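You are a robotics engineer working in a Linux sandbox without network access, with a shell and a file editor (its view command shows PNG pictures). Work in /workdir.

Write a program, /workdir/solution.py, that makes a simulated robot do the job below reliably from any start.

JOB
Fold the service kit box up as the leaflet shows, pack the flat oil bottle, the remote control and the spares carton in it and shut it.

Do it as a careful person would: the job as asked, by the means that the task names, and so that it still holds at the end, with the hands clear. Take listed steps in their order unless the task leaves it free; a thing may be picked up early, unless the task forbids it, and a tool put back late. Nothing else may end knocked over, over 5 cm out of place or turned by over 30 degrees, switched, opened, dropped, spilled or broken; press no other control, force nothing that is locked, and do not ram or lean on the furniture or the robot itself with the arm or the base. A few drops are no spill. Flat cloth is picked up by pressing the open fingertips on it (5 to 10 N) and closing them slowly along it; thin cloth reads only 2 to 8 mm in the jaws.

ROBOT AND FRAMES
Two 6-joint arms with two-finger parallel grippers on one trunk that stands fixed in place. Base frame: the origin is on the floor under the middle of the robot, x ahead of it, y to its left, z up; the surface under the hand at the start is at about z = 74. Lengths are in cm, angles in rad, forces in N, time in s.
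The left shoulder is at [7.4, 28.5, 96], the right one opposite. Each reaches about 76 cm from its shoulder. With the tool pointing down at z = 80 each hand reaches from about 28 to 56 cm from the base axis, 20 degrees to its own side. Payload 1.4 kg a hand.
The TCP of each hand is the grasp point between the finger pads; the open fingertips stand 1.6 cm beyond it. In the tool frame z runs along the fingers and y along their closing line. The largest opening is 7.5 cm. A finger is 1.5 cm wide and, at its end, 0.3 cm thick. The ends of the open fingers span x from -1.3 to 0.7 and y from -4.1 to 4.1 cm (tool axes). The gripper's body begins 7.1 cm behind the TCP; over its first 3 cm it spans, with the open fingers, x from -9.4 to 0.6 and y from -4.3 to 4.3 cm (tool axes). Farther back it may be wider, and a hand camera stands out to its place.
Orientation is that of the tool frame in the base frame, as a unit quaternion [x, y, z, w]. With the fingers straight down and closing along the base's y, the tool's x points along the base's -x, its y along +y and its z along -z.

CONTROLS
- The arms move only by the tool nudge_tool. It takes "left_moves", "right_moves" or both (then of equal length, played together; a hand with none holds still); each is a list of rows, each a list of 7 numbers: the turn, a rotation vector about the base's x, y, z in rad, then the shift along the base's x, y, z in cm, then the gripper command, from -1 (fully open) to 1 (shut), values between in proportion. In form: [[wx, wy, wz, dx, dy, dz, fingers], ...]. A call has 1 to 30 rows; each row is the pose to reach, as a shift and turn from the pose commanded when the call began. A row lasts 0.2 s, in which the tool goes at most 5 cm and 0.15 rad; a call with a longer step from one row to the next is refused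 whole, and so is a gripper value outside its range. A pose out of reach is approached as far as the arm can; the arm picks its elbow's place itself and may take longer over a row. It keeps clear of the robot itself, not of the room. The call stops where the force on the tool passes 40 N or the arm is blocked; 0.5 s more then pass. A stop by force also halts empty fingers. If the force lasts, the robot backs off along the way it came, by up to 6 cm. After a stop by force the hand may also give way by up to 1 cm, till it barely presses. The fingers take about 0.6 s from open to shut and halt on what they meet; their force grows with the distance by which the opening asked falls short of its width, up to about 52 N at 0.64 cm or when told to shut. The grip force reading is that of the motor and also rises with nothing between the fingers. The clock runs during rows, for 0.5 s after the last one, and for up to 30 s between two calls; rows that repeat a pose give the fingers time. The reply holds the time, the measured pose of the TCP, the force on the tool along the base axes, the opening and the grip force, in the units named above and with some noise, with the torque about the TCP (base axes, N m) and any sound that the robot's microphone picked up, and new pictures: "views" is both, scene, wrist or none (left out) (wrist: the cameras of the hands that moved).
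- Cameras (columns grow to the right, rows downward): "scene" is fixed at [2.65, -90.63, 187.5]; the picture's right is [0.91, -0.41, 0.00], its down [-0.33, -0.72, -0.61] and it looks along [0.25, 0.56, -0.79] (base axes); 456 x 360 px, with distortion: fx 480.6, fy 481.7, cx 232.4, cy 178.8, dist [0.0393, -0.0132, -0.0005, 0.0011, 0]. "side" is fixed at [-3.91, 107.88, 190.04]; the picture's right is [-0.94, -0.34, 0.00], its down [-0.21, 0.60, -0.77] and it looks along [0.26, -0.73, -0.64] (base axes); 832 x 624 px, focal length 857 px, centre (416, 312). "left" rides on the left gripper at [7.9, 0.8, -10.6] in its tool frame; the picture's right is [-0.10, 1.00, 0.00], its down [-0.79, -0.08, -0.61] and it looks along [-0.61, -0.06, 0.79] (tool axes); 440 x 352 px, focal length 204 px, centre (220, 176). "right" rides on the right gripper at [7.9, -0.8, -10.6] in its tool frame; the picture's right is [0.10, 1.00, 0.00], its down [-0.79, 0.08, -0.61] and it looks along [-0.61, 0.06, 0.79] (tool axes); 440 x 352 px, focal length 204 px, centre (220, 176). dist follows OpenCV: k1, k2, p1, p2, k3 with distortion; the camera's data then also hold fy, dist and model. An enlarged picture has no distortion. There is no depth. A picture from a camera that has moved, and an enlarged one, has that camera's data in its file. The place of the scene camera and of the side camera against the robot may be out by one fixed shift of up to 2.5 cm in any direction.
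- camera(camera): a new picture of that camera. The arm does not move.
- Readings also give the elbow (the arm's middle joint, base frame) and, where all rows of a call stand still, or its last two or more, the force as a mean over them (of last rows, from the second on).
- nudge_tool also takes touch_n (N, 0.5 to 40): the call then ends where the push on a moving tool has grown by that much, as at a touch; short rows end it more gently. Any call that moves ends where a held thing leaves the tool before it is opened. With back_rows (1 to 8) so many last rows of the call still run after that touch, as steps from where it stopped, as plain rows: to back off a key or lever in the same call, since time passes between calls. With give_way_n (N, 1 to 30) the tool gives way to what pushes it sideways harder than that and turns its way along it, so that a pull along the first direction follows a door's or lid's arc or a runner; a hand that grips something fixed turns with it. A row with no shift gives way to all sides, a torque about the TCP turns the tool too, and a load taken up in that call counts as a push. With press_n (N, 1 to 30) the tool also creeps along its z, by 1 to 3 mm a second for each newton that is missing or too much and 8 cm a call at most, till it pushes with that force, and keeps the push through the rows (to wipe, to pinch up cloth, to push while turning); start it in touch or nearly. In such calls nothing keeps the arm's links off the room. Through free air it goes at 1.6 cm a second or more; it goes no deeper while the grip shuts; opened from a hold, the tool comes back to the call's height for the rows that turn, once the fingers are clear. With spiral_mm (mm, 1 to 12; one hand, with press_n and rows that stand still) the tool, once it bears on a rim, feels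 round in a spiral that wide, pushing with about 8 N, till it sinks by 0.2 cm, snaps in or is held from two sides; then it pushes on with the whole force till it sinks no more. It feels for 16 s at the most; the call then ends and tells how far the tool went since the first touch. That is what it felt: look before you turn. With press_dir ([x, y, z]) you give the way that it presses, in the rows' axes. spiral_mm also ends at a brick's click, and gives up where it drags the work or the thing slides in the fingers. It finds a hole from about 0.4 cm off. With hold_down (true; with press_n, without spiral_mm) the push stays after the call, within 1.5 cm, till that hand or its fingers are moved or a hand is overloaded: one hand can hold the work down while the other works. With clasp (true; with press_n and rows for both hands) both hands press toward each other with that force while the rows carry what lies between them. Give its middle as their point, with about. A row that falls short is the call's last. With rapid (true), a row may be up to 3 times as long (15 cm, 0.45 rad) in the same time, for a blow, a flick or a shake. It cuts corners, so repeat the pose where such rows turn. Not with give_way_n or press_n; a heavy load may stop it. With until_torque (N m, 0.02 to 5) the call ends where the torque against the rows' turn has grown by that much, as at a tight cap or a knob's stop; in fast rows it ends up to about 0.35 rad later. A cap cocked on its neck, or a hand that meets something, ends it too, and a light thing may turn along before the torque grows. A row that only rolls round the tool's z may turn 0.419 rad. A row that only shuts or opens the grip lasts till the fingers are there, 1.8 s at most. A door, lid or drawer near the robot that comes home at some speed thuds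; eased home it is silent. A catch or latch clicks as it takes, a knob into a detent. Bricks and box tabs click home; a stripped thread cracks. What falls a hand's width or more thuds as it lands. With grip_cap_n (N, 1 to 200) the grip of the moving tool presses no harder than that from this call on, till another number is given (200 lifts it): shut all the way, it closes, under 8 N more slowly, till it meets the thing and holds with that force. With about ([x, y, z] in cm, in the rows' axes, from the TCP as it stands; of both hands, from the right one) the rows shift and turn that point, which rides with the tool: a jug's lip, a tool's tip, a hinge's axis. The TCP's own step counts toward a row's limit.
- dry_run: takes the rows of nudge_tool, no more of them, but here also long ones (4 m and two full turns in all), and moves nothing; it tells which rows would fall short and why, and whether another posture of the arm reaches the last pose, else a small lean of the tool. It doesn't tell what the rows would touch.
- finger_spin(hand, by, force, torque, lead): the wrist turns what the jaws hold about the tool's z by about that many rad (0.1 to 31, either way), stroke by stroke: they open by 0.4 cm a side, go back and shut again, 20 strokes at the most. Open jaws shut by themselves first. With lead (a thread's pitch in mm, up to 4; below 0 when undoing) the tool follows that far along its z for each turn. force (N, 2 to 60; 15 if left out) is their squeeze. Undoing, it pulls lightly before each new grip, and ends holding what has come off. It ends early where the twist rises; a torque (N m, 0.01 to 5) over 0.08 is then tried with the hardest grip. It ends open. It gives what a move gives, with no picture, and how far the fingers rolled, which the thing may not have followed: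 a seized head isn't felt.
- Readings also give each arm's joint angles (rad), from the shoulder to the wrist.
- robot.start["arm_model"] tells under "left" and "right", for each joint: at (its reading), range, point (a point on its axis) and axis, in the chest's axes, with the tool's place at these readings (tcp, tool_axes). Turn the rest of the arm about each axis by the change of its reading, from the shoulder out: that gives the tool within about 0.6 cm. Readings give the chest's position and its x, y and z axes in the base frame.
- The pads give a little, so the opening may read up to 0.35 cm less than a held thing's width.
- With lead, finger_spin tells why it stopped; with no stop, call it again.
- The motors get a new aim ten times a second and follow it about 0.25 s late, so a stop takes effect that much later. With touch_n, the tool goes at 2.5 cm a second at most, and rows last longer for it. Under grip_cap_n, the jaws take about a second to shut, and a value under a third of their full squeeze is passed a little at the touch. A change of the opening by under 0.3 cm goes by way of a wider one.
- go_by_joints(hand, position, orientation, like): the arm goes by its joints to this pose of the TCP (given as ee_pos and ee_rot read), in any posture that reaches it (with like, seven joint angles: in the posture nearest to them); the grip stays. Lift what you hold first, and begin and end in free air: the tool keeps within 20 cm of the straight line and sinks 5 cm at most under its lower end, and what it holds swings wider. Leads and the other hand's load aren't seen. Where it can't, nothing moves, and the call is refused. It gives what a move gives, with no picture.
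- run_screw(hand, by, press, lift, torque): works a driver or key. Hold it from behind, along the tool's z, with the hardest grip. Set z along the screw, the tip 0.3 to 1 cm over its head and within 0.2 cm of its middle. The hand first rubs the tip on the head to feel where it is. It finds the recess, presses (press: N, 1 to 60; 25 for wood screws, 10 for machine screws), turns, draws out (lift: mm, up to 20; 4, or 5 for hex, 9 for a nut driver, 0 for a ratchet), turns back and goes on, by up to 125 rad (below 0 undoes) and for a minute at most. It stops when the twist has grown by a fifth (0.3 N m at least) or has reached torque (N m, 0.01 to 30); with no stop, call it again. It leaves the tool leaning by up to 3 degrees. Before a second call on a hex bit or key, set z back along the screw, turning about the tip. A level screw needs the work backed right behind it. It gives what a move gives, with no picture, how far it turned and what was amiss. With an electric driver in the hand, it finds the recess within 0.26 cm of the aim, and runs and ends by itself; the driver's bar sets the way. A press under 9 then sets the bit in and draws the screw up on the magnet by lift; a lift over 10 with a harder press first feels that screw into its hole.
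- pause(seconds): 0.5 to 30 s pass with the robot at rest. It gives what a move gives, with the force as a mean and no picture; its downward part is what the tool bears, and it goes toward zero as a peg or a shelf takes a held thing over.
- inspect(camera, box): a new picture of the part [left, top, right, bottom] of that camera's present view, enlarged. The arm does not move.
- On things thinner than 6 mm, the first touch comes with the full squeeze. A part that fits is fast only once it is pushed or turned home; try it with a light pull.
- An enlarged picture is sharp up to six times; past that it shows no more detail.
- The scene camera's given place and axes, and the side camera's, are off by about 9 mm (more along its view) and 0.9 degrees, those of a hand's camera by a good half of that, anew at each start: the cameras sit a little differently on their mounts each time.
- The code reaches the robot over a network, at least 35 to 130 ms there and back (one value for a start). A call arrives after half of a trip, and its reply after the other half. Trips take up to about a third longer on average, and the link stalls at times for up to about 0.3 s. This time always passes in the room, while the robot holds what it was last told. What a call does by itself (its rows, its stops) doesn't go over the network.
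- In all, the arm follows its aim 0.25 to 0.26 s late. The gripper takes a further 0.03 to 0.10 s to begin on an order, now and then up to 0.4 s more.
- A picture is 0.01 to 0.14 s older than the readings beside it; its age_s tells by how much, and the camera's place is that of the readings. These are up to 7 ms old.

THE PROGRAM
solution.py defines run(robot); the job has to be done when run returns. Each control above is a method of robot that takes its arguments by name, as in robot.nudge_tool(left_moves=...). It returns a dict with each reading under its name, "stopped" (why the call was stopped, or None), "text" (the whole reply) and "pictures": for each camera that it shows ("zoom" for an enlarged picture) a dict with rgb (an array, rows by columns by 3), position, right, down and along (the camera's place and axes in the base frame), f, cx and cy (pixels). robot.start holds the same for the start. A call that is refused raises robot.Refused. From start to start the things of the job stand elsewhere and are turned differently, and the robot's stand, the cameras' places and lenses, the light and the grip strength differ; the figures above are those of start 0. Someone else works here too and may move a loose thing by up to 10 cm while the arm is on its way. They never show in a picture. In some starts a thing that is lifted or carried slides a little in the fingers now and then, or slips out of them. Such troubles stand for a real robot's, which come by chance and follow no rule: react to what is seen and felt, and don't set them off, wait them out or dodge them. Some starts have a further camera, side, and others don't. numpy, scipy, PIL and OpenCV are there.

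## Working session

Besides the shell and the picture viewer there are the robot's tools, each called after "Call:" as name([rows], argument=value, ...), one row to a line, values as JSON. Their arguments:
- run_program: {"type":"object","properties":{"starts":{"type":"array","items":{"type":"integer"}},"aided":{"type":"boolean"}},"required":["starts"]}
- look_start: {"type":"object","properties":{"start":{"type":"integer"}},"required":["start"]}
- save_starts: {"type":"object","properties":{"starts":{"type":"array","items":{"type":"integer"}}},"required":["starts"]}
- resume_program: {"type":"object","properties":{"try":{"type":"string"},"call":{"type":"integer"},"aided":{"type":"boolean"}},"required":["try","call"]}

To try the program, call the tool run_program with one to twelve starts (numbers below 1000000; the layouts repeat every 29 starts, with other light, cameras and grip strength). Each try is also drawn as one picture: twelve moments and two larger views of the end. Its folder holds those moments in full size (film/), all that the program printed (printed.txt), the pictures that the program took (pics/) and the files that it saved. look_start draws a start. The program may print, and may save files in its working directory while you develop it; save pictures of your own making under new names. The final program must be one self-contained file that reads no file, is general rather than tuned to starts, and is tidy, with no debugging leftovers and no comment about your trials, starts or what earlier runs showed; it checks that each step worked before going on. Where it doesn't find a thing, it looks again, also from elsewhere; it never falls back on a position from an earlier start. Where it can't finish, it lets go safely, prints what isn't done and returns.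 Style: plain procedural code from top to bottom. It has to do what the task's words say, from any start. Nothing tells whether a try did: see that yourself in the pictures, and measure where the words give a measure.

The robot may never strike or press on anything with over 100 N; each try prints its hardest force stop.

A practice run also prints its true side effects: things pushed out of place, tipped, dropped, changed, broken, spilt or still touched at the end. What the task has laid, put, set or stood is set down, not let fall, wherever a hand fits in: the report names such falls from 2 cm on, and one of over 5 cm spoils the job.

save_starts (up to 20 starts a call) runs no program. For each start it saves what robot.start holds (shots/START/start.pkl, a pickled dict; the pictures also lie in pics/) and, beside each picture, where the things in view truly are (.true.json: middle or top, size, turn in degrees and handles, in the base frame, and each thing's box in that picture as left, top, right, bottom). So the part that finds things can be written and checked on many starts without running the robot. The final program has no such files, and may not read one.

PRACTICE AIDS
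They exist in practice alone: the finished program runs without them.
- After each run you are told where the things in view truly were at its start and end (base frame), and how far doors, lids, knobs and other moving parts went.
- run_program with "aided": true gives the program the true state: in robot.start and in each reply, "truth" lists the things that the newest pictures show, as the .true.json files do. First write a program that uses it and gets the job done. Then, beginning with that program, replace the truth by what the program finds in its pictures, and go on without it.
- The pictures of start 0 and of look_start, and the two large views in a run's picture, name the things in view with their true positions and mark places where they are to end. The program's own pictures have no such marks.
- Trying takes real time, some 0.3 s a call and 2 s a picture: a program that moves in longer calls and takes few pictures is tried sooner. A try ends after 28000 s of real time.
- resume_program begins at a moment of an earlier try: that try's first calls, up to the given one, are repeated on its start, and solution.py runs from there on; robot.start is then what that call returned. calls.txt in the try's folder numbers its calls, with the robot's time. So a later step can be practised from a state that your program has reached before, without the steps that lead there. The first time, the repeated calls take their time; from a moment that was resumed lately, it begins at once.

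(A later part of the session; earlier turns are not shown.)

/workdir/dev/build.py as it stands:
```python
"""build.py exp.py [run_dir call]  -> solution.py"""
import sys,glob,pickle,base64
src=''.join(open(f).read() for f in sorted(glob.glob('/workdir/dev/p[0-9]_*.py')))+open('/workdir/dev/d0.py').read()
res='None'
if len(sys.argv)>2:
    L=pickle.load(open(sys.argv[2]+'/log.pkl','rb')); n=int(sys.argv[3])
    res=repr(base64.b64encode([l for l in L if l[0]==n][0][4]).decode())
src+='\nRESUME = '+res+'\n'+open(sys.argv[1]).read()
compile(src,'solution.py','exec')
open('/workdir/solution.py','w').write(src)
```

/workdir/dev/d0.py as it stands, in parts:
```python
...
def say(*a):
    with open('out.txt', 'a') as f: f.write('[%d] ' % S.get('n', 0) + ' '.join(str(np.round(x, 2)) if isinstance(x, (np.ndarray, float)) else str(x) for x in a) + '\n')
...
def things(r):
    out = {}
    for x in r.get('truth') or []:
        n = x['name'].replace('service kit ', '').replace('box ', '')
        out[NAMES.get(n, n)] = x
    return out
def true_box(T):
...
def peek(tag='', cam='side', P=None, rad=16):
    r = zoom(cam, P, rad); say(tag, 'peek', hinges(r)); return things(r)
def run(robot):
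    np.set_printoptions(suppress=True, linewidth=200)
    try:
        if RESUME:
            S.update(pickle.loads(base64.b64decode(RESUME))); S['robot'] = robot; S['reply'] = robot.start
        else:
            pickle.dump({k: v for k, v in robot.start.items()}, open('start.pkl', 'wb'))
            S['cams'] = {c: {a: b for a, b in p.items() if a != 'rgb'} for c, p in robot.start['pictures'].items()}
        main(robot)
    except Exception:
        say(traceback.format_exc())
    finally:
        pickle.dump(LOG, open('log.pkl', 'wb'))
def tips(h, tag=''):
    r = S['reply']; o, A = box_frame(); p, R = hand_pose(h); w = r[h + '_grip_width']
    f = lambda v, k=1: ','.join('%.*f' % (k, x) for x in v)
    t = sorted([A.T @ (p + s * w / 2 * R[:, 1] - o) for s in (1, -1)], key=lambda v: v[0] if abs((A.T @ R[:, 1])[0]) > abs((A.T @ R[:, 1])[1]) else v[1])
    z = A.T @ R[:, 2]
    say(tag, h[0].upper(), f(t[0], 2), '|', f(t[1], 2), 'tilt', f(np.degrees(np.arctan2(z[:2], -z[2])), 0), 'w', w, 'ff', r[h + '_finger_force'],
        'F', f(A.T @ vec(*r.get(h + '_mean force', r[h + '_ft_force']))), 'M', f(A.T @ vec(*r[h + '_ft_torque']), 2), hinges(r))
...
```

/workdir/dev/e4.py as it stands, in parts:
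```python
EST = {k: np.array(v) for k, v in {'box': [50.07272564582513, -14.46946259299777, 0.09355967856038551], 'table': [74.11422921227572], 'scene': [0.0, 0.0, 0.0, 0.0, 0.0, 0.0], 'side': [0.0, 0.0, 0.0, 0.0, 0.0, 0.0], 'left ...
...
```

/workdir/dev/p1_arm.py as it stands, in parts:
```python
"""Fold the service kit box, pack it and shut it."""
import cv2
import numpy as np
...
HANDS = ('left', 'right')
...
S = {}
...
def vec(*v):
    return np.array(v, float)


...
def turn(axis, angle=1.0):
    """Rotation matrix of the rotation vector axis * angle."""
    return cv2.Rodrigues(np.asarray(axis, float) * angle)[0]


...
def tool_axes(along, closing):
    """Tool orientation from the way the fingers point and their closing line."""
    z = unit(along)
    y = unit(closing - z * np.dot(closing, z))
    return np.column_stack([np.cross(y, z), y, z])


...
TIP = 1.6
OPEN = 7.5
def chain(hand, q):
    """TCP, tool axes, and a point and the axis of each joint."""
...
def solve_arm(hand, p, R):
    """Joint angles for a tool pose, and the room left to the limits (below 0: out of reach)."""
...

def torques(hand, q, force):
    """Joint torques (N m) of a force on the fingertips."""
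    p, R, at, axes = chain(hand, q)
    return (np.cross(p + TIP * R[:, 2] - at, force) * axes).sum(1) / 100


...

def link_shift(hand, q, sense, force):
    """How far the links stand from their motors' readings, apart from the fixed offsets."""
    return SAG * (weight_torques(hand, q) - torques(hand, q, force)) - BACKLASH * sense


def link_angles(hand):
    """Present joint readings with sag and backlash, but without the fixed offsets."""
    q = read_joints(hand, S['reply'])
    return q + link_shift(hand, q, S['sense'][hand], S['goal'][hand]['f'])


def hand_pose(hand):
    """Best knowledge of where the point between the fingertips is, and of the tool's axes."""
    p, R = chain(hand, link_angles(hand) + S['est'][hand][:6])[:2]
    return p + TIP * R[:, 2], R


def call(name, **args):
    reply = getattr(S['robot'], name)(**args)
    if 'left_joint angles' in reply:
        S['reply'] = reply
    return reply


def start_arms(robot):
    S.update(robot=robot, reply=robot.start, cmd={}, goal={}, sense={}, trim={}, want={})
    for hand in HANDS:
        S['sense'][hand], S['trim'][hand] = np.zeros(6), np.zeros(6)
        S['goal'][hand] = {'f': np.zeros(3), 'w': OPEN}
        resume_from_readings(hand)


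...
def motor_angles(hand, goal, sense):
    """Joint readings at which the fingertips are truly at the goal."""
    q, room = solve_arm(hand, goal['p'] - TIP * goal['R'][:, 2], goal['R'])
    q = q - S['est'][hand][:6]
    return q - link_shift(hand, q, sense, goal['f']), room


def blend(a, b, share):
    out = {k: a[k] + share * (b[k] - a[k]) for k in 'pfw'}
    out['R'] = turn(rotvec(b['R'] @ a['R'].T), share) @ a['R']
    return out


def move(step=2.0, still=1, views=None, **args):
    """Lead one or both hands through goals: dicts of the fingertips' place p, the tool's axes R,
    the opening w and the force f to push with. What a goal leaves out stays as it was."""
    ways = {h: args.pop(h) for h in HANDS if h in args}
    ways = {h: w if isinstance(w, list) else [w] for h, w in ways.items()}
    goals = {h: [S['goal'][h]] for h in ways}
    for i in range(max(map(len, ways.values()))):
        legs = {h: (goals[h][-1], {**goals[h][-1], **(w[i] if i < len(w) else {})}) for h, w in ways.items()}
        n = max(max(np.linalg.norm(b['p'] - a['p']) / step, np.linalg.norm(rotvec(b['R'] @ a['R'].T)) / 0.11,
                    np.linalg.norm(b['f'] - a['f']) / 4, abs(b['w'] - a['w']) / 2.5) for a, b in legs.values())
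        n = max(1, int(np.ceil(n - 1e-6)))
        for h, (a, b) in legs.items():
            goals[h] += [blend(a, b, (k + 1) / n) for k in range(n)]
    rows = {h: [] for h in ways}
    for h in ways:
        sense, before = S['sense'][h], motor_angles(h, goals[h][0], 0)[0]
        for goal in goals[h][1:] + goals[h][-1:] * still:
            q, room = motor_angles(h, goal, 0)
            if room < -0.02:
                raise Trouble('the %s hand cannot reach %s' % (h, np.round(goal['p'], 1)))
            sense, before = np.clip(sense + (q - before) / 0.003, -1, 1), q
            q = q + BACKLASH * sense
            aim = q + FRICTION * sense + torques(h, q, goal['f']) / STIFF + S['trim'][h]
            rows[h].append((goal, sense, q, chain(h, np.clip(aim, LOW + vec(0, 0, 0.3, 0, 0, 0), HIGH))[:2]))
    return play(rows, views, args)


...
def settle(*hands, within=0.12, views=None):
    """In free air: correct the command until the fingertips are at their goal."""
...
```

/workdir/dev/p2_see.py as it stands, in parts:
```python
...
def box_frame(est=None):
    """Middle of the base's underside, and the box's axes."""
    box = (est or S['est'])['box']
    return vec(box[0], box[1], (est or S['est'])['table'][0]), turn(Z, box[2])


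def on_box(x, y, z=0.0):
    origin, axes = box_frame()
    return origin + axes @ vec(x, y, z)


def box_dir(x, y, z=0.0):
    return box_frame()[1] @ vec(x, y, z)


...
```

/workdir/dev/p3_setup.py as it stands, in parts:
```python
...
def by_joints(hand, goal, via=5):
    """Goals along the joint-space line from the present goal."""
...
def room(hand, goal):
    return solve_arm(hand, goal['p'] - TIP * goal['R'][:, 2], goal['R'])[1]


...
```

```bash
cd /workdir; cat >> dev/p3_setup.py <<'EOF'


# Corners of the gripper's body and of the camera, from the fingertips, in tool axes.
HULL = np.array([(x, y, z) for x in (-9.4, 0.6) for y in (-4.3, 4.3) for z in (-8.7, -14)]
                + [(x, y, z) for x in (6, 10) for y in (-3, 3) for z in (-11.5, -15)])


def margin(hand, goal):
    """Room to the joint limits, the bench and the robot's own stand; above 0 the goal can be used."""
    q, left = solve_arm(hand, goal['p'] - TIP * goal['R'][:, 2], goal['R'])
    if left < 0.03:
        return left - 0.03
    hull = goal['p'] + HULL @ goal['R'].T
    points, radius = np.vstack([hull, chain(hand, q)[2][3:5]]), np.r_[np.full(len(hull), 1.5), 5.5, 5.5]
    stand = np.maximum.reduce([points[:, 0] - 15, points[:, 2] - 89.3, np.abs(points[:, 1]) - 42]) - radius
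    return min(left - 0.03, stand.min() / 20, (hull[:, 2].min() - S['est']['table'][0] - 1) / 20)


def choose(way, *options, hands=HANDS, cost=None):
    """The hand and the options for which way(*options) gives goals with the most room."""
    best = -np.inf, None
    for hand in hands:
        for option in itertools.product(*options):
            price = cost(hand, *option) if cost else 0
            least = 0.25
            for goal in way(*option):
                least = min(least, margin(hand, goal))
                if (least - price if least > 0 else least - 10) <= best[0]:
                    break
            else:
                best = (least - price if least > 0 else least - 10), (least, hand, *option)
    return best[1]
EOF
sed -i 's/^import cv2$/import itertools\n\nimport cv2/' dev/p1_arm.py
head -1 dev/e4.py > dev/e10.py; cat >> dev/e10.py <<'EOF'
def main(robot):
    S['est']=EST
    for hand in HANDS:
        S['goal'][hand]['p'], S['goal'][hand]['R'] = hand_pose(hand)
    s=-1; A=box_frame()[1]
    def slit(phi,sg,a,x=2.55,z=0,**k):
        T=A@turn(Y,-s*np.radians(a))
        return dict(p=on_box(s*10.15,9.7,.15)+T@vec(s*x,0,z-.15),R=T@turn(X,np.radians(phi))@tool_axes(-Z,sg*X),**k)
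    for top in (60,55,50,45,40,35,30):
        m,h,phi,sg=choose(lambda phi,sg:[slit(phi,sg,a) for a in (top,0,top/2)],range(-30,31,10),(1,-1),hands=['right'],cost=lambda h,phi,sg:abs(phi)/300)
        if m>0: break
    say(top,m,h,phi,sg)
    G=lambda *a,**k: slit(phi,sg,*a,**k)
    move(step=4,right=by_joints(h,G(-1,2.5,5,w=5.8))); move(right=G(-1,2.5,1)); settle(h)
    move(step=.4,right=[G(-1,2.5,.3),dict(f=-12*Z)],views='wrist',still=2); tips(h)
    move(right=[dict(w=w) for w in np.arange(5.5,3.85,-.4)],still=2,views='wrist'); tips(h)
    move(step=.4,right=[G(a,f=-3*Z) for a in np.arange(0,top+1,5)],views='wrist',still=2); tips(h)
    move(step=.4,right=[dict(w=5.2),dict(f=0*Z),G(top-10,2.55,2.5),G(top-25,2.55,5)],views='wrist',still=2); tips(h)
    th=things(S['reply'])['side-']['now']; b=true_box(things(S['reply']))-S['tb0'] if 'tb0' in S else 0
    def face(phi,sg,a,d=.5,**k):
        T=A@turn(Y,-s*np.radians(a-90))
        return dict(p=on_box(s*10.15,0,.15)+T@vec(0,0,d),R=T@turn(X,np.radians(phi))@tool_axes(-Z,sg*X),**k)
    for end in (140,135,130,125,120,110):
        m,h,phi,sg=choose(lambda phi,sg:[face(phi,sg,a) for a in (end,55,90)],range(-30,31,10),(1,-1),hands=['right'],cost=lambda h,phi,sg:abs(phi)/300)
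        if m>0: break
    say(end,m,h,phi,sg)
    F=lambda *a,**k: face(phi,sg,*a,**k)
    move(step=3,right=by_joints(h,F(55,9,w=5.5))); move(step=1,right=F(55,2.2),views='wrist'); tips(h)
    move(step=.5,right=[F(55,1.8,w=4),F(55,1.2,w=2),F(55,.7,w=0)],views='wrist',still=2,grip_cap_n=20); tips(h)
    for a in (70,90,105,120,end):
        move(step=.5,right=F(a,.6,f=-4*Z),views='wrist',still=2); tips(h,a)
        move(right=dict(w=5.5,f=0*Z,p=F(a-15,2.5)['p'],R=F(a-15)['R']),views='wrist',still=2); tips(h,'open')
        move(right=[F(a-15,1.2,w=2),F(a-15,.7,w=0)],still=2)
    move(right=[dict(w=5.5),F(100,7)],views='wrist'); tips(h)
    call('pause',seconds=20); peek()
EOF
python dev/build.py dev/e10.py runs/008_start16 12
```

```text
(no output)
```

Call:
resume_program(try="008_start16", call=12, aided=true)

```text
start 16: the program ran to its end; ended at 122 s after 30 calls; force stops 0; side effects: none; picture: runs/017_start16/film.png
truly, at the start (base frame, cm): service kit box middle [49.7, -14.3, 74.1], turned 5.0 degrees; flat oil bottle middle [41.7, -41.0, 75.0], turned 180.0 degrees; service kit box inside top [49.7, -14.1, 74.3], turned 5.0 degrees; remote control middle [53.2, -39.0, 74.8], turned 79.0 degrees; spares carton middle [49.3, 28.2, 75.0], turned -173.0 degrees; service kit box left lid wing middle [36.2, 5.5, 74.1], turned to 0.0 degrees (shut 90.0, open 0.0); service kit box left back ear middle [36.2, -5.0, 74.1], turned to 0.0 degrees (shut 90.0, open 0.0); service kit box left side middle [37.2, -15.5, 74.1], turned to 0.0 degrees (shut 90.0, open 0.0); service kit box lid middle [47.7, 6.3, 74.1], turned to 0.0 degrees (shut 90.0, open 0.0); service kit box back wall middle [48.7, -3.7, 74.1], turned to -0.0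 degrees (shut 90.0, open 0.0); service kit box lid flap middle [46.8, 15.8, 74.1], turned to 0.0 degrees (shut 90.0, open 0.0); service kit box left front ear middle [38.2, -26.2, 74.1], turned to -0.0 degrees (shut 90.0, open 0.0); service kit box right lid wing middle [59.2, 7.7, 74.1], turned to 0.0 degrees (shut 90.0, open 0.0); service kit box right back ear middle [61.2, -2.6, 74.1], turned to 0.0 degrees (shut 90.0, open 0.0); service kit box front wall middle [50.7, -24.8, 74.1], turned to -0.0 degrees (shut 90.0, open 0.0); service kit box wall top middle [50.9, -27.5, 74.1], turned to -0.0 degrees (shut 90.0, open 0.0)
truly, at the end (base frame, cm): service kit box middle [53.7, -12.0, 74.2], turned 6.0 degrees; flat oil bottle middle [41.7, -41.0, 75.0], turned 180.0 degrees; service kit box inside top [53.7, -11.8, 74.3], turned 6.0 degrees; remote control middle [53.2, -39.0, 74.8], turned 79.0 degrees; spares carton middle [49.3, 28.2, 75.0], turned -173.0 degrees; service kit box left side middle [41.2, -13.2, 74.1], turned to -0.0 degrees (shut 90.0, open 0.0); service kit box left front ear middle [42.3, -23.9, 74.2], turned to 0.3 degrees (shut 90.0, open 0.0); service kit box left back ear middle [40.2, -2.8, 74.2], turned to 0.7 degrees (shut 90.0, open 0.0); service kit box front wall middle [54.8, -22.5, 74.2], turned to 0.0 degrees (shut 90.0, open 0.0); service kit box wall top middle [55.1, -25.2, 74.2], turned to -0.0 degrees (shut 90.0, open 0.0); service kit box back wall middle [52.7, -1.5, 74.2], turned to 0.0 degrees (shut 90.0, open 0.0); service kit box inner wall middle [55.3, -27.9, 74.2], turned to -0.0 degrees (shut 90.0, open 0.0); red lead middle [36.0, 41.7, 74.3]; service kit box left lid wing middle [40.2, 7.7, 74.2], turned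 to 0.1 degrees (shut 90.0, open 0.0); service kit box right side middle [66.2, -10.7, 74.2], turned to 0.0 degrees (shut 90.0, open 0.0); service kit box lid middle [51.7, 8.5, 74.2], turned to -0.0 degrees (shut 90.0, open 0.0)
truly, parts that move: service kit box left lid wing turns from 90 (shut) to 0 (open) degrees: 0 at the start, 0 to 0.1 on the way, 0.1 at the end; service kit box left back ear turns from 90 (shut) to 0 (open) degrees: 0 at the start, -0.1 to 0.7 on the way, 0.7 at the end; service kit box left side turns from 90 (shut) to 0 (open) degrees: 0 at the start, 0 to 1.7 on the way, -0 at the end; service kit box lid turns from 90 (shut) to 0 (open) degrees: 0 at the start, -0.1 to 0 on the way, -0 at the end; service kit box back wall turns from 90 (shut) to 0 (open) degrees: -0 at the start, -0 to 0.2 on the way, 0 at the end; service kit box lid flap turns from 90 (shut) to 0 (open) degrees: 0 at the start, 0 to 0 on the way, 0 at the end; service kit box left front ear turns from 90 (shut) to 0 (open) degrees: -0 at the start, -0 to 0.3 on the way, 0.3 at the end; service kit box right lid wing turns from 90 (shut) to 0 (open) degrees: 0 at the start, 0 to 0 on the way, 0 at the end
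```

```bash
cd /workdir; cat runs/017_start16/out.txt
```

```text
[12] 40 0.05 right 20 1
[18]  R -15.11,9.74,0.43 | -9.31,9.72,0.67 tilt 2,20 w 5.8 ff 0.1 F -1.1,-1.1,16.3 M -0.13,-0.30,0.03  box [49.7, -14.3, 74.1] 5.0 t0
[19]  R -14.42,9.69,0.55 | -10.34,9.70,0.71 tilt 2,20 w 4.08 ff 12.6 F -1.8,-0.4,14.9 M -0.01,-0.35,-0.05 side-=2 box [49.8, -14.3, 74.1] 5.0 t0
[20]  R -13.46,9.76,3.27 | -10.48,9.76,0.82 tilt -40,26 w 3.85 ff 0.1 F -2.0,-0.1,4.3 M -0.02,-0.03,-0.04 
[21]  R -13.97,9.67,6.02 | -8.99,9.67,4.65 tilt -15,21 w 5.16 ff 0.1 F 1.8,-0.2,-0.6 M 0.01,-0.00,0.01  box [50.1, -14.4, 74.1] 5.0 t0
[21] 125 0.06 right 20 1
[23]  R -13.52,0.10,0.69 | -9.08,0.08,3.86 tilt 36,25 w 5.46 ff 0.1 F -2.4,0.1,3.1 M -0.02,0.08,0.02  box [50.5, -14.1, 74.1] 5.0 t0
[24]  R -11.11,0.42,0.68 | -9.21,0.41,2.08 tilt 36,26 w 2.36 ff 0.1 F -1.9,-0.1,4.5 M 0.08,0.07,0.02  box [52.1, -13.3, 74.2] 6.0 t0
[25] 70 R -10.34,-0.10,0.64 | -10.34,-0.10,0.64 tilt 20,21 w 0.0 ff 5.3 F -0.3,1.1,3.1 M 0.03,-0.05,0.01  box [52.2, -13.3, 74.1] 6.0 t0
[26] open R -14.10,0.11,0.64 | -9.55,0.10,3.79 tilt 35,24 w 5.53 ff 0.0 F 0.7,-0.2,-1.0 M 0.05,0.03,0.02  box [51.0, -13.7, 74.2] 5.0 t0
[28] 90 R -10.29,0.12,0.59 | -10.29,0.12,0.59 tilt -0,20 w 0.0 ff 0.9 F -1.5,0.9,3.5 M 0.05,-0.02,0.00  box [53.6, -12.6, 74.2] 6.0 t0
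[29] open R -13.57,-0.01,1.88 | -8.30,-0.02,3.29 tilt 15,21 w 5.45 ff 0.0 F 1.2,-0.5,-0.6 M 0.04,-0.00,0.01 rear-=1 box [53.9, -12.5, 74.2] 7.0 t0
[31] 105 R -9.79,-0.22,0.68 | -9.79,-0.22,0.68 tilt -14,20 w 0.0 ff 42.0 F -1.5,-0.4,4.7 M -0.02,0.00,-0.03 rear-=1 box [53.4, -12.6, 74.2] 6.0 t0
[32] open R -13.09,-0.04,2.67 | -7.55,-0.06,2.66 tilt -0,20 w 5.54 ff 0.1 F 1.6,-0.4,-0.9 M 0.03,0.01,-0.01 rear-=1 box [53.8, -12.4, 74.1] 6.0 t0
[34] 120 R -9.63,-0.22,0.81 | -9.63,-0.22,0.81 tilt -29,23 w 0.0 ff 42.8 F -1.1,-0.6,5.2 M 0.03,0.05,0.04 rear-=1 box [53.4, -12.5, 74.2] 6.0 t0
[35] open R -12.37,-0.13,3.29 | -7.09,-0.14,1.84 tilt -15,21 w 5.48 ff 0.1 F 2.2,-0.7,-0.8 M 0.01,-0.00,0.04 rear-=1 box [54.1, -12.2, 74.2] 7.0 t0
[37] 125 R -9.09,-0.39,0.79 | -9.09,-0.39,0.79 tilt -33,24 w 0.0 ff 2.7 F -0.9,-0.3,5.7 M -0.02,0.04,0.00 rear-=1 box [53.5, -12.3, 74.1] 6.0 t0
[38] open R -12.02,-0.04,3.42 | -6.84,-0.05,1.49 tilt -20,22 w 5.53 ff 0.1 F 1.9,-0.5,-0.4 M 0.04,0.02,0.01 rear-=1 box [54.0, -12.1, 74.2] 6.0 t0
[40]  R -11.72,-0.17,7.34 | -6.31,-0.21,6.36 tilt -10,20 w 5.5 ff 0.0 F 1.9,-0.3,-0.3 M 0.02,0.03,0.00 rear-=1 box [53.7, -12.0, 74.2] 6.0 t0
[42]  peek rear-=1
```

```bash
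cd /workdir; python - <<'EOF'
s=open('dev/p1_arm.py').read()
s=s.replace('''def torques(hand, q, force):
    """Joint torques (N m) of a force on the fingertips."""
    p, R, at, axes = chain(hand, q)
    return (np.cross(p + TIP * R[:, 2] - at, force) * axes).sum(1) / 100
''','''def torques(hand, q, goal):
    """Joint torques (N m) of a goal's force, which acts e cm from between the fingertips along their line."""
    p, R, at, axes = chain(hand, q)
    return (np.cross(p + R @ vec(0, goal['e'], TIP) - at, goal['f']) * axes).sum(1) / 100
''')
s=s.replace("def link_shift(hand, q, sense, force):","def link_shift(hand, q, sense, goal):").replace("torques(hand, q, force))","torques(hand, q, goal))")
s=s.replace("S['sense'][hand], S['goal'][hand]['f'])","S['sense'][hand], S['goal'][hand])").replace("link_shift(hand, q, sense, goal['f'])","link_shift(hand, q, sense, goal)").replace("torques(h, q, goal['f'])","torques(h, q, goal)")
s=s.replace("{'f': np.zeros(3), 'w': OPEN}","{'f': np.zeros(3), 'w': OPEN, 'e': 0.0}").replace("for k in 'pfw'}","for k in 'pfwe'}")
open('dev/p1_arm.py','w').write(s)
s=open('dev/d0.py').read()
s=s.replace("S['robot'] = robot; S['reply'] = robot.start","S['robot'] = robot; S['reply'] = robot.start\n            for g in S['goal'].values(): g.setdefault('e', 0.0)")
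open('dev/d0.py','w').write(s)
EOF
head -1 dev/e4.py > dev/e11.py; cat >> dev/e11.py <<'EOF'
def main(robot):
    S['est']=EST
    for hand in HANDS:
        S['goal'][hand]['p'], S['goal'][hand]['R'] = hand_pose(hand)
    h='right'; y=-3
    R0=best(h,on_box(-12,y,0),-Z,box_dir(1,0)); sg=np.sign(R0[:,1]@box_dir(1,0))
    first=True
    for cap,N,phi,top in ((10,20,0,14),(7,14,0,14),(10,20,20,14),(14,24,0,14),(10,20,0,35)):
        say('---',cap,N,phi)
        def at(x,z,a,w=5.4,**k):
            T=turn(box_dir(0,1),np.radians(a))
            return dict(p=on_box(x,y,z)-T@box_dir(w/2,0),R=T@turn(box_dir(1,0),np.radians(phi))@R0,**k)
        if first: move(step=4,right=by_joints(h,dict(at(-9.6,5,-3,6),w=6)),grip_cap_n=cap)
        first=False
        move(right=dict(at(-9.6,1,-3,6),w=6),grip_cap_n=cap); settle(h)
        move(step=.4,right=[at(-9.6,.3,-3,6),dict(f=-N*Z)],views='wrist',still=2); tips(h)
        move(right=[dict(at(-9.6,.3,-3),w=5.0)],views='wrist',still=3); tips(h)
        move(right=[dict(w=4.0)],views='wrist',still=3); tips(h)
        for a in (0,4,9,top):
            move(step=.4,right=at(-9.6,.3,a,e=sg*2.7),views='wrist',still=1); tips(h,a)
        move(right=dict(w=6.2),views='wrist',still=2); tips(h)
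        move(step=1,right=[dict(f=0*Z,e=0),at(-9.6,3,0)])
EOF
python dev/build.py dev/e11.py runs/008_start16 12
```

```text
(no output)
```

Call:
resume_program(try="008_start16", call=12, aided=true)

```text
start 16: the program ran to its end; ended at 158 s after 60 calls; force stops 0; side effects: kit box is still touched; kit box left side is still touched; picture: runs/018_start16/film.png
truly, at the start (base frame, cm): service kit box middle [49.7, -14.3, 74.1], turned 5.0 degrees; flat oil bottle middle [41.7, -41.0, 75.0], turned 180.0 degrees; service kit box inside top [49.7, -14.1, 74.3], turned 5.0 degrees; remote control middle [53.2, -39.0, 74.8], turned 79.0 degrees; spares carton middle [49.3, 28.2, 75.0], turned -173.0 degrees; service kit box left lid wing middle [36.2, 5.5, 74.1], turned to 0.0 degrees (shut 90.0, open 0.0); service kit box left back ear middle [36.2, -5.0, 74.1], turned to 0.0 degrees (shut 90.0, open 0.0); service kit box left side middle [37.2, -15.5, 74.1], turned to 0.0 degrees (shut 90.0, open 0.0); service kit box lid middle [47.7, 6.3, 74.1], turned to 0.0 degrees (shut 90.0, open 0.0); service kit box back wall middle [48.7, -3.7, 74.1], turned to -0.0 degrees (shut 90.0, open 0.0); service kit box lid flap middle [46.8, 15.8, 74.1], turned to 0.0 degrees (shut 90.0, open 0.0); service kit box left front ear middle [38.2, -26.2, 74.1], turned to -0.0 degrees (shut 90.0, open 0.0); service kit box right lid wing middle [59.2, 7.7, 74.1], turned to 0.0 degrees (shut 90.0, open 0.0); service kit box right back ear middle [61.2, -2.6, 74.1], turned to 0.0 degrees (shut 90.0, open 0.0); service kit box front wall middle [50.7, -24.8, 74.1], turned to -0.0 degrees (shut 90.0, open 0.0); service kit box wall top middle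 [50.9, -27.5, 74.1], turned to -0.0 degrees (shut 90.0, open 0.0)
truly, at the end (base frame, cm): service kit box middle [49.3, -14.4, 74.1], turned 5.0 degrees; flat oil bottle middle [41.7, -41.0, 75.0], turned 180.0 degrees; service kit box inside top [49.3, -14.2, 74.3], turned 5.0 degrees; remote control middle [53.2, -39.0, 74.8], turned 79.0 degrees; spares carton middle [49.3, 28.2, 75.0], turned -173.0 degrees; service kit box left side middle [37.0, -15.5, 74.9], turned to 19.0 degrees (shut 90.0, open 0.0); service kit box left front ear middle [37.9, -26.2, 74.9], turned to 0.0 degrees (shut 90.0, open 0.0); service kit box left back ear middle [36.0, -5.0, 74.9], turned to 0.0 degrees (shut 90.0, open 0.0); service kit box front wall middle [50.3, -24.9, 74.2], turned to 0.0 degrees (shut 90.0, open 0.0); service kit box wall top middle [50.5, -27.6, 74.2], turned to -0.0 degrees (shut 90.0, open 0.0); service kit box inner wall middle [50.8, -30.3, 74.2], turned to -0.0 degrees (shut 90.0, open 0.0); service kit box back wall middle [48.4, -3.8, 74.1], turned to 0.1 degrees (shut 90.0, open 0.0); service kit box left lid wing middle [35.9, 5.4, 74.2], turned to 0.1 degrees (shut 90.0, open 0.0); red lead middle [36.0, 41.7, 74.3]; service kit box right side middle [61.9, -13.2, 74.2], turned to -0.0 degrees (shut 90.0, open 0.0); service kit box right front ear middle [62.8, -23.9, 74.2], turned to -0.0 degrees (shut 90.0, open 0.0)
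truly, parts that move: service kit box left lid wing turns from 90 (shut) to 0 (open) degrees: 0 at the start, 0 to 0.1 on the way, 0.1 at the end; service kit box left back ear turns from 90 (shut) to 0 (open) degrees: 0 at the start, 0 to 0 on the way, 0 at the end; service kit box left side turns from 90 (shut) to 0 (open) degrees: 0 at the start, 0 to 24.1 on the way, 19 at the end; service kit box lid turns from 90 (shut) to 0 (open) degrees: 0 at the start, 0 to 0 on the way, 0 at the end; service kit box back wall turns from 90 (shut) to 0 (open) degrees: -0 at the start, -0 to 0.1 on the way, 0.1 at the end; service kit box lid flap turns from 90 (shut) to 0 (open) degrees: 0 at the start, 0 to 0 on the way, 0 at the end; service kit box left front ear turns from 90 (shut) to 0 (open) degrees: -0 at the start, -0 to -0 on the way, 0 at the end; service kit box right lid wing turns from 90 (shut) to 0 (open) degrees: 0 at the start, 0 to 0 on the way, 0 at the end
```

```bash
cd /workdir; cat runs/018_start16/out.txt
```

```text
[12] --- 10 20 0
[18]  R -15.50,-2.95,0.14 | -9.52,-2.94,0.47 tilt 3,0 w 5.99 ff 0.1 F 1.3,1.3,24.7 M -0.02,0.72,-0.05  box [49.7, -14.3, 74.1] 5.0 t0
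[19]  R -14.79,-2.89,0.22 | -9.66,-2.89,0.50 tilt 3,0 w 5.14 ff 5.4 F -3.3,0.5,23.0 M 0.03,-0.55,0.02  box [49.6, -14.3, 74.1] 5.0 t0
[20]  R -14.83,-2.91,0.16 | -9.70,-2.91,0.43 tilt 3,-0 w 5.14 ff 10.1 F -3.8,0.5,23.0 M -0.02,-0.63,0.06 
[21] 0 R -14.83,-2.92,0.47 | -9.71,-2.89,0.49 tilt 0,-1 w 5.12 ff 9.9 F -1.8,1.0,20.9 M -0.05,-0.71,0.06 side-=3
[22] 4 R -14.81,-2.93,0.81 | -9.71,-2.91,0.49 tilt -4,-1 w 5.11 ff 9.2 F -2.6,1.5,21.6 M -0.05,-0.75,0.06 side-=7
[23] 9 R -14.79,-2.94,1.28 | -9.77,-2.92,0.49 tilt -9,-1 w 5.08 ff 7.9 F -2.8,0.9,21.7 M 0.03,-0.79,0.12 side-=13
[24] 14 R -14.62,-2.94,1.74 | -9.69,-2.91,0.56 tilt -13,-0 w 5.06 ff 6.5 F -2.8,0.4,21.9 M 0.04,-0.76,0.09 side-=18
[25]  R -15.52,-2.94,2.10 | -9.61,-2.92,0.57 tilt -15,-0 w 6.1 ff 0.1 F -2.3,0.6,22.8 M 0.02,-0.63,0.08 side-=2
[26] --- 7 14 0
[30]  R -15.28,-2.75,0.24 | -9.29,-2.72,0.61 tilt 4,0 w 6.0 ff 0.1 F 2.0,0.3,18.6 M 0.09,0.55,-0.09 side-=2 box [49.7, -14.3, 74.1] 5.0 t0
[31]  R -14.96,-2.92,0.21 | -9.81,-2.90,0.45 tilt 3,-0 w 5.15 ff 5.3 F -2.8,0.3,16.0 M 0.04,-0.36,0.06 side-=2 box [49.6, -14.3, 74.1] 5.0 t0
[32]  R -14.96,-2.92,0.21 | -9.81,-2.90,0.45 tilt 3,-0 w 5.15 ff 4.9 F -3.0,0.2,16.2 M 0.01,-0.45,0.04 side-=2
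[33] 0 R -14.95,-2.87,0.50 | -9.81,-2.84,0.49 tilt -0,-1 w 5.14 ff 4.9 F -1.0,0.3,15.0 M 0.02,-0.45,0.05 side-=6
[34] 4 R -14.09,-2.91,0.73 | -10.10,-2.89,0.46 tilt -4,-0 w 4.0 ff 0.0 F -0.9,0.9,14.5 M -0.04,-0.33,0.01 side-=4
[35] 9 R -14.04,-2.93,1.07 | -10.11,-2.91,0.48 tilt -9,-0 w 3.98 ff 0.0 F -1.2,0.4,15.1 M -0.04,-0.35,0.01 side-=4
[36] 14 R -13.98,-2.90,1.44 | -10.12,-2.87,0.51 tilt -13,-0 w 3.97 ff 0.0 F -0.6,0.2,16.8 M 0.04,-0.39,0.04 side-=4
[37]  R -15.93,-2.87,2.21 | -10.04,-2.85,0.54 tilt -16,-0 w 6.12 ff 0.0 F -2.1,1.2,16.7 M 0.07,-0.52,0.04 side-=4
[38] --- 10 20 20
[43]  R -15.62,-3.16,0.33 | -9.59,-3.18,0.66 tilt 3,19 w 6.04 ff 0.0 F 1.4,0.2,24.9 M -0.02,0.72,0.01 side-=4
[44]  R -14.94,-3.28,0.35 | -9.81,-3.28,0.61 tilt 3,19 w 5.14 ff 8.2 F -3.9,0.3,23.9 M -0.00,-0.56,-0.02 side-=4 box [49.4, -14.3, 74.1] 5.0 t0
[45]  R -14.95,-3.25,0.35 | -9.82,-3.24,0.61 tilt 3,19 w 5.14 ff 8.2 F -3.7,0.1,23.9 M -0.02,-0.59,-0.03 side-=4
[46] 0 R -15.00,-3.35,0.65 | -9.86,-3.35,0.63 tilt -0,19 w 5.14 ff 7.6 F -2.1,-0.1,23.5 M -0.05,-0.70,0.05 side-=7
[47] 4 R -14.93,-3.31,0.97 | -9.82,-3.30,0.66 tilt -4,19 w 5.12 ff 7.3 F -2.0,-0.6,22.4 M -0.09,-0.74,-0.01 side-=11
[48] 9 R -14.83,-3.34,1.41 | -9.97,-3.34,0.63 tilt -9,19 w 4.92 ff 10.8 F -1.9,1.4,23.2 M -0.10,-0.70,0.08 side-=17
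[49] 14 R -14.68,-3.36,1.85 | -9.92,-3.36,0.68 tilt -14,19 w 4.9 ff 9.8 F -3.6,1.2,20.9 M -0.04,-0.71,0.07 side-=22
[50]  R -15.85,-3.39,2.34 | -9.95,-3.40,0.70 tilt -15,19 w 6.12 ff 0.0 F -2.4,1.2,22.7 M -0.01,-0.63,0.01 side-=5
[51] --- 14 24 0
[54]  R -15.44,-2.79,0.22 | -9.49,-2.78,0.54 tilt 3,0 w 5.96 ff 0.2 F 1.3,1.5,27.4 M 0.01,0.80,-0.08 side-=5 box [49.5, -14.3, 74.1] 5.0 t0
[55]  R -14.97,-2.69,0.21 | -9.58,-2.66,0.49 tilt 3,0 w 5.4 ff 12.1 F -4.0,0.8,26.2 M 0.01,-0.66,0.06 side-=5 box [49.4, -14.3, 74.1] 5.0 t0
[56]  R -14.95,-2.72,0.22 | -9.57,-2.70,0.50 tilt 3,0 w 5.39 ff 11.4 F -4.3,0.6,25.9 M -0.00,-0.67,0.05 side-=5
[57] 0 R -14.97,-2.79,0.49 | -9.58,-2.76,0.52 tilt 0,-0 w 5.39 ff 10.7 F -4.0,1.9,26.0 M -0.05,-0.72,-0.03 side-=8
[58] 4 R -14.98,-2.79,0.83 | -9.61,-2.75,0.50 tilt -3,-1 w 5.38 ff 10.2 F -2.3,0.0,25.9 M -0.01,-0.86,0.09 side-=12
[59] 9 R -14.86,-2.79,1.36 | -9.59,-2.75,0.54 tilt -9,-1 w 5.33 ff 15.8 F -2.9,0.7,25.6 M 0.06,-0.83,0.09 side-=18
[60] 14 R -14.76,-2.84,1.81 | -9.62,-2.80,0.55 tilt -14,-1 w 5.29 ff 13.5 F -4.0,0.1,26.3 M 0.14,-0.89,0.10 side-=24
[61]  R -15.54,-2.78,2.09 | -9.63,-2.73,0.53 tilt -15,-1 w 6.11 ff 0.1 F -2.9,1.0,26.6 M 0.08,-0.80,0.04 side-=6
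[62] --- 10 20 0
[67]  R -15.48,-2.88,0.17 | -9.53,-2.86,0.52 tilt 3,0 w 5.96 ff 0.1 F 2.0,1.0,23.8 M 0.03,0.72,-0.09 side-=6 box [49.4, -14.4, 74.1] 5.0 t0
[68]  R -15.07,-2.85,0.20 | -9.82,-2.84,0.48 tilt 3,0 w 5.26 ff 6.5 F -4.1,0.6,21.4 M 0.03,-0.58,0.02 side-=6 box [49.3, -14.4, 74.1] 5.0 t0
[69]  R -15.12,-2.87,0.21 | -9.86,-2.86,0.47 tilt 3,0 w 5.26 ff 6.0 F -4.0,0.2,20.9 M 0.01,-0.57,0.05 side-=6
[70] 0 R -15.07,-2.92,0.54 | -9.98,-2.89,0.50 tilt -0,-0 w 5.09 ff 10.4 F -3.0,1.3,20.4 M -0.03,-0.66,0.06 side-=10
[71] 4 R -15.07,-2.92,0.85 | -10.00,-2.90,0.49 tilt -4,-0 w 5.08 ff 10.1 F -3.6,0.7,21.8 M -0.09,-0.70,0.01 side-=14
[72] 9 R -14.94,-2.95,1.33 | -9.95,-2.92,0.55 tilt -9,-1 w 5.05 ff 8.6 F -3.7,0.2,20.3 M 0.05,-0.70,0.12 side-=19
[72] Traceback (most recent call last):
  File "solution.py", line 629, in run
    main(robot)
    ~~~~^^^^^^^
  File "solution.py", line 665, in main
    move(step=.4,right=at(-9.6,.3,a,e=sg*2.7),views='wrist',still=1); tips(h,a)
    ~~~~^^^^^^^^^^^^^^^^^^^^^^^^^^^^^^^^^^^^^^^^^^^^^^^^^^^^^^^^^^^^
  File "solution.py", line 184, in move
    raise Trouble('the %s hand cannot reach %s' % (h, np.round(goal['p'], 1)))
<run_path>.Trouble: the right hand cannot reach [ 38.6 -18.6  76. ]
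```

```bash
cd /workdir; head -1 dev/e4.py > dev/e12.py; cat >> dev/e12.py <<'EOF'
def main(robot):
    S['est']=EST
    for hand in HANDS:
        S['goal'][hand]['p'], S['goal'][hand]['R'] = hand_pose(hand)
    s=-1; A=box_frame()[1]; y=-2
    def pose(phi,sg,a,w,d,z=.3,**k):
        T=A@turn(Y,-s*np.radians(a))
        return dict(p=on_box(s*(10.15-d),y,z)+T@vec(s*w/2,0,0),R=T@turn(X,np.radians(phi))@tool_axes(-Z,sg*X),e=-s*sg*w/2,**k)
    for top in (60,55,50,45,40,35,30):
        m,h,phi,sg=choose(lambda phi,sg:[pose(phi,sg,a,5,2) for a in (top,0,top/2)],range(-30,31,10),(1,-1),hands=['right'],cost=lambda h,phi,sg:abs(phi)/300)
        if m>0: break
    say(top,m,h,phi,sg)
    G=lambda *a,**k: pose(phi,sg,*a,**k)
    d=2.0; L=4.82
    def width(th,a):
        th,a=np.radians(th),np.radians(a); return d*np.cos(a)+L*np.cos(th-a)
    move(step=4,right=by_joints(h,dict(G(-2.5,7.4,d,5),w=7.4,e=0)),grip_cap_n=13); move(right=dict(G(-2.5,7.4,d,1),e=0)); settle(h)
    move(step=.4,right=[dict(G(-2.5,7.4,d),e=0),dict(f=-24*Z)],views='wrist',still=2); tips(h)
    move(right=dict(G(-2.5,6.8,d),e=0,w=6.5),views='wrist',still=3); tips(h)
    move(right=dict(w=4),views='wrist',still=1); tips(h)
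    def lift(th0,a1):
        c=L*np.sin(np.radians(th0)); out=[]
        for a in np.linspace(0,a1,int(a1/4)+1):
            th=a+np.degrees(np.arcsin(min(1,(c+d*np.sin(np.radians(a)))/L))); out.append(G(a,width(th,a),d))
        return out
    move(step=.4,right=lift(0,top),views='wrist',still=2); tips(h)
    for k in range(2):
        move(right=dict(G(top,7.4,d),w=7.4),views='wrist',still=2); tips(h,'open')
        move(step=1,right=G(0,7.4,d),views='wrist',still=1); tips(h)
        th=things(S['reply'])['side-']['now']
        move(right=dict(G(0,width(th,0),d),w=width(th,0)-.3),views='wrist',still=3); tips(h,'close')
        move(right=dict(w=0),views='wrist',still=1); tips(h,'close')
        for a in (top/2,top):
            w=S['reply'][h+'_grip_width']
            move(step=.5,right=G(a,w*.7,d),views='wrist',still=2); tips(h,a)
        move(right=G(top,S['reply'][h+'_grip_width'],d),views='wrist',still=3); tips(h,a)
    move(right=dict(G(top,7.4,d),w=7.4),views='wrist',still=2); tips(h,'open')
    move(step=1,right=[G(10,7.4,d),dict(f=0*Z),G(10,7.4,d,8)],views='wrist',still=1); tips(h)
    call('pause',seconds=15); peek()
EOF
python dev/build.py dev/e12.py runs/008_start16 12
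```

```text
(no output)
```

Call:
resume_program(try="008_start16", call=12, aided=true)

```text
start 16: the program ran to its end; ended at 138 s after 27 calls; force stops 0; side effects: none; picture: runs/019_start16/film.png
truly, at the start (base frame, cm): service kit box middle [49.7, -14.3, 74.1], turned 5.0 degrees; flat oil bottle middle [41.7, -41.0, 75.0], turned 180.0 degrees; service kit box inside top [49.7, -14.1, 74.3], turned 5.0 degrees; remote control middle [53.2, -39.0, 74.8], turned 79.0 degrees; spares carton middle [49.3, 28.2, 75.0], turned -173.0 degrees; service kit box left lid wing middle [36.2, 5.5, 74.1], turned to 0.0 degrees (shut 90.0, open 0.0); service kit box left back ear middle [36.2, -5.0, 74.1], turned to 0.0 degrees (shut 90.0, open 0.0); service kit box left side middle [37.2, -15.5, 74.1], turned to 0.0 degrees (shut 90.0, open 0.0); service kit box lid middle [47.7, 6.3, 74.1], turned to 0.0 degrees (shut 90.0, open 0.0); service kit box back wall middle [48.7, -3.7, 74.1], turned to -0.0 degrees (shut 90.0, open 0.0); service kit box lid flap middle [46.8, 15.8, 74.1], turned to 0.0 degrees (shut 90.0, open 0.0); service kit box left front ear middle [38.2, -26.2, 74.1], turned to -0.0 degrees (shut 90.0, open 0.0); service kit box right lid wing middle [59.2, 7.7, 74.1], turned to 0.0 degrees (shut 90.0, open 0.0); service kit box right back ear middle [61.2, -2.6, 74.1], turned to 0.0 degrees (shut 90.0, open 0.0); service kit box front wall middle [50.7, -24.8, 74.1], turned to -0.0 degrees (shut 90.0, open 0.0); service kit box wall top middle [50.9, -27.5, 74.1], turned to -0.0 degrees (shut 90.0, open 0.0)
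truly, at the end (base frame, cm): service kit box middle [50.2, -14.1, 74.2], turned 6.0 degrees; flat oil bottle middle [41.7, -41.0, 75.0], turned 180.0 degrees; service kit box inside top [50.2, -14.0, 74.3], turned 6.0 degrees; remote control middle [53.2, -39.0, 74.8], turned 79.0 degrees; spares carton middle [49.3, 28.2, 75.0], turned -173.0 degrees; service kit box left side middle [38.1, -15.5, 75.4], turned to 31.6 degrees (shut 90.0, open 0.0); service kit box left front ear middle [39.3, -26.2, 75.4], turned to 0.0 degrees (shut 90.0, open 0.0); service kit box left back ear middle [36.9, -5.0, 75.4], turned to 0.0 degrees (shut 90.0, open 0.0); service kit box front wall middle [51.4, -24.6, 74.2], turned to 0.5 degrees (shut 90.0, open 0.0); service kit box wall top middle [51.7, -27.4, 74.2], turned to -0.0 degrees (shut 90.0, open 0.0); service kit box back wall middle [49.0, -3.6, 74.2], turned to -0.0 degrees (shut 90.0, open 0.0); service kit box inner wall middle [52.0, -30.0, 74.2], turned to -0.0 degrees (shut 90.0, open 0.0); red lead middle [36.0, 41.7, 74.3]; service kit box left lid wing middle [36.4, 5.4, 74.2], turned to 0.0 degrees (shut 90.0, open 0.0); service kit box right side middle [62.7, -12.7, 74.2], turned to 0.0 degrees (shut 90.0, open 0.0); service kit box right front ear middle [63.9, -23.4, 74.2], turned to 0.0 degrees (shut 90.0, open 0.0)
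truly, parts that move: service kit box left lid wing turns from 90 (shut) to 0 (open) degrees: 0 at the start, 0 to 0 on the way, 0 at the end; service kit box left back ear turns from 90 (shut) to 0 (open) degrees: 0 at the start, 0 to 0 on the way, 0 at the end; service kit box left side turns from 90 (shut) to 0 (open) degrees: 0 at the start, 0 to 67.7 on the way, 31.6 at the end; service kit box lid turns from 90 (shut) to 0 (open) degrees: 0 at the start, -0.1 to 0 on the way, -0.1 at the end; service kit box back wall turns from 90 (shut) to 0 (open) degrees: -0 at the start, -0 to 0.1 on the way, -0 at the end; service kit box lid flap turns from 90 (shut) to 0 (open) degrees: 0 at the start, 0 to 0 on the way, 0 at the end; service kit box left front ear turns from 90 (shut) to 0 (open) degrees: -0 at the start, -0 to -0 on the way, 0 at the end; service kit box right lid wing turns from 90 (shut) to 0 (open) degrees: 0 at the start, 0 to 0 on the way, 0 at the end
```

```bash
cd /workdir; cat runs/019_start16/out.txt
```

```text
[12] 35 0.04 right 20 1
[18]  R -15.00,-2.14,0.24 | -7.55,-2.34,0.58 tilt 3,19 w 7.46 ff 0.1 F 2.3,-0.4,28.1 M -0.04,0.95,0.08  box [49.7, -14.3, 74.1] 5.0 t0
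[19]  R -14.81,-2.13,0.20 | -7.63,-2.30,0.48 tilt 3,20 w 7.18 ff 10.7 F -3.7,0.6,28.0 M -0.10,-0.36,-0.43  box [49.6, -14.3, 74.1] 5.0 t0
[20]  R -14.81,-2.13,0.20 | -7.63,-2.30,0.48 tilt 3,20 w 7.18 ff 9.9 F -3.9,0.8,28.0 M -0.09,-0.42,-0.47 
[21]  R -12.37,-2.15,3.75 | -8.12,-2.26,0.80 tilt -34,24 w 5.17 ff 0.1 F -1.3,-1.1,25.7 M -0.04,-0.36,0.00 side-=23 box [49.7, -14.3, 74.1] 6.0 t0
[22] open R -14.08,-2.21,4.96 | -8.12,-2.35,0.73 tilt -35,24 w 7.3 ff 0.0 F 1.5,-0.5,24.6 M -0.05,-0.49,-0.03 side-=23 box [49.6, -14.3, 74.1] 6.0 t0
[23]  R -15.94,-2.43,0.48 | -8.54,-2.45,0.37 tilt -1,18 w 7.4 ff 0.1 F -1.4,0.9,26.1 M -0.11,-1.00,-0.02 side-=23
[24] close R -14.80,-2.45,0.31 | -8.61,-2.43,0.19 tilt -1,19 w 6.2 ff 4.7 F -2.9,-0.3,27.4 M -0.14,-0.92,0.01 side-=23
[25] close R -14.82,-2.44,0.31 | -8.66,-2.43,0.17 tilt -1,19 w 6.16 ff 14.2 F -2.1,-0.4,27.2 M -0.07,-0.82,-0.02 side-=24
[26] 17.5 R -13.63,-2.32,2.52 | -8.29,-2.30,0.65 tilt -19,20 w 5.66 ff 10.1 F -2.1,-1.9,28.5 M -0.01,-0.57,0.05 side-=50
[27] 35 R -12.67,-2.45,3.49 | -9.28,-2.45,0.81 tilt -38,24 w 4.32 ff 7.0 F -1.2,-1.2,26.4 M 0.05,-0.20,0.03 side-=64 box [50.0, -14.2, 74.1] 6.0 t0
[28] 35 R -12.80,-2.46,3.29 | -9.54,-2.45,0.72 tilt -38,23 w 4.16 ff 8.5 F 0.9,-1.1,23.9 M 0.10,-0.23,0.01 side-=62 box [50.1, -14.2, 74.1] 6.0 t0
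[29] open R -15.25,-2.42,5.21 | -9.53,-2.46,0.67 tilt -38,23 w 7.3 ff 0.1 F 1.0,-0.3,24.3 M -0.02,-0.47,-0.01 side-=34 box [50.1, -14.2, 74.2] 6.0 t0
[30]  R -17.29,-2.65,0.72 | -9.90,-2.56,0.24 tilt -4,18 w 7.4 ff 0.1 F -2.3,-1.5,28.9 M -0.08,-1.01,-0.11 side-=28
[31] close R -15.68,-2.57,0.53 | -9.68,-2.50,0.18 tilt -4,18 w 6.01 ff 0.1 F -3.5,-1.0,30.1 M -0.12,-0.94,-0.09 side-=27
[32] close R -14.30,-2.51,0.29 | -9.91,-2.48,0.12 tilt -2,18 w 4.39 ff 13.9 F -1.3,-0.8,27.8 M -0.08,-0.65,0.01 side-=27
[33] 17.5 R -13.38,-2.41,2.27 | -9.51,-2.40,0.67 tilt -23,21 w 4.19 ff 11.7 F -3.1,-1.4,28.5 M -0.01,-0.42,-0.04 side-=50
[34] 35 R -12.54,-2.38,3.40 | -9.41,-2.38,0.81 tilt -40,25 w 4.06 ff 13.7 F -3.0,-1.2,27.2 M 0.06,-0.26,0.00 side-=68 box [50.1, -14.2, 74.1] 6.0 t0
[35] 35 R -12.66,-2.41,3.24 | -9.48,-2.40,0.75 tilt -38,24 w 4.04 ff 13.3 F 0.8,-1.1,24.2 M 0.15,-0.22,0.03 side-=66
[36] open R -15.24,-2.35,5.19 | -9.50,-2.38,0.68 tilt -38,23 w 7.3 ff 0.1 F 1.0,-0.5,24.2 M -0.02,-0.49,-0.08 side-=35 box [50.1, -14.2, 74.2] 6.0 t0
[37]  R -15.42,-2.21,9.22 | -8.09,-2.19,7.93 tilt -10,20 w 7.44 ff 0.0 F -0.4,-0.3,-0.6 M -0.03,-0.01,-0.01 side-=32 box [50.2, -14.1, 74.2] 6.0 t0
[39]  peek side-=32
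```

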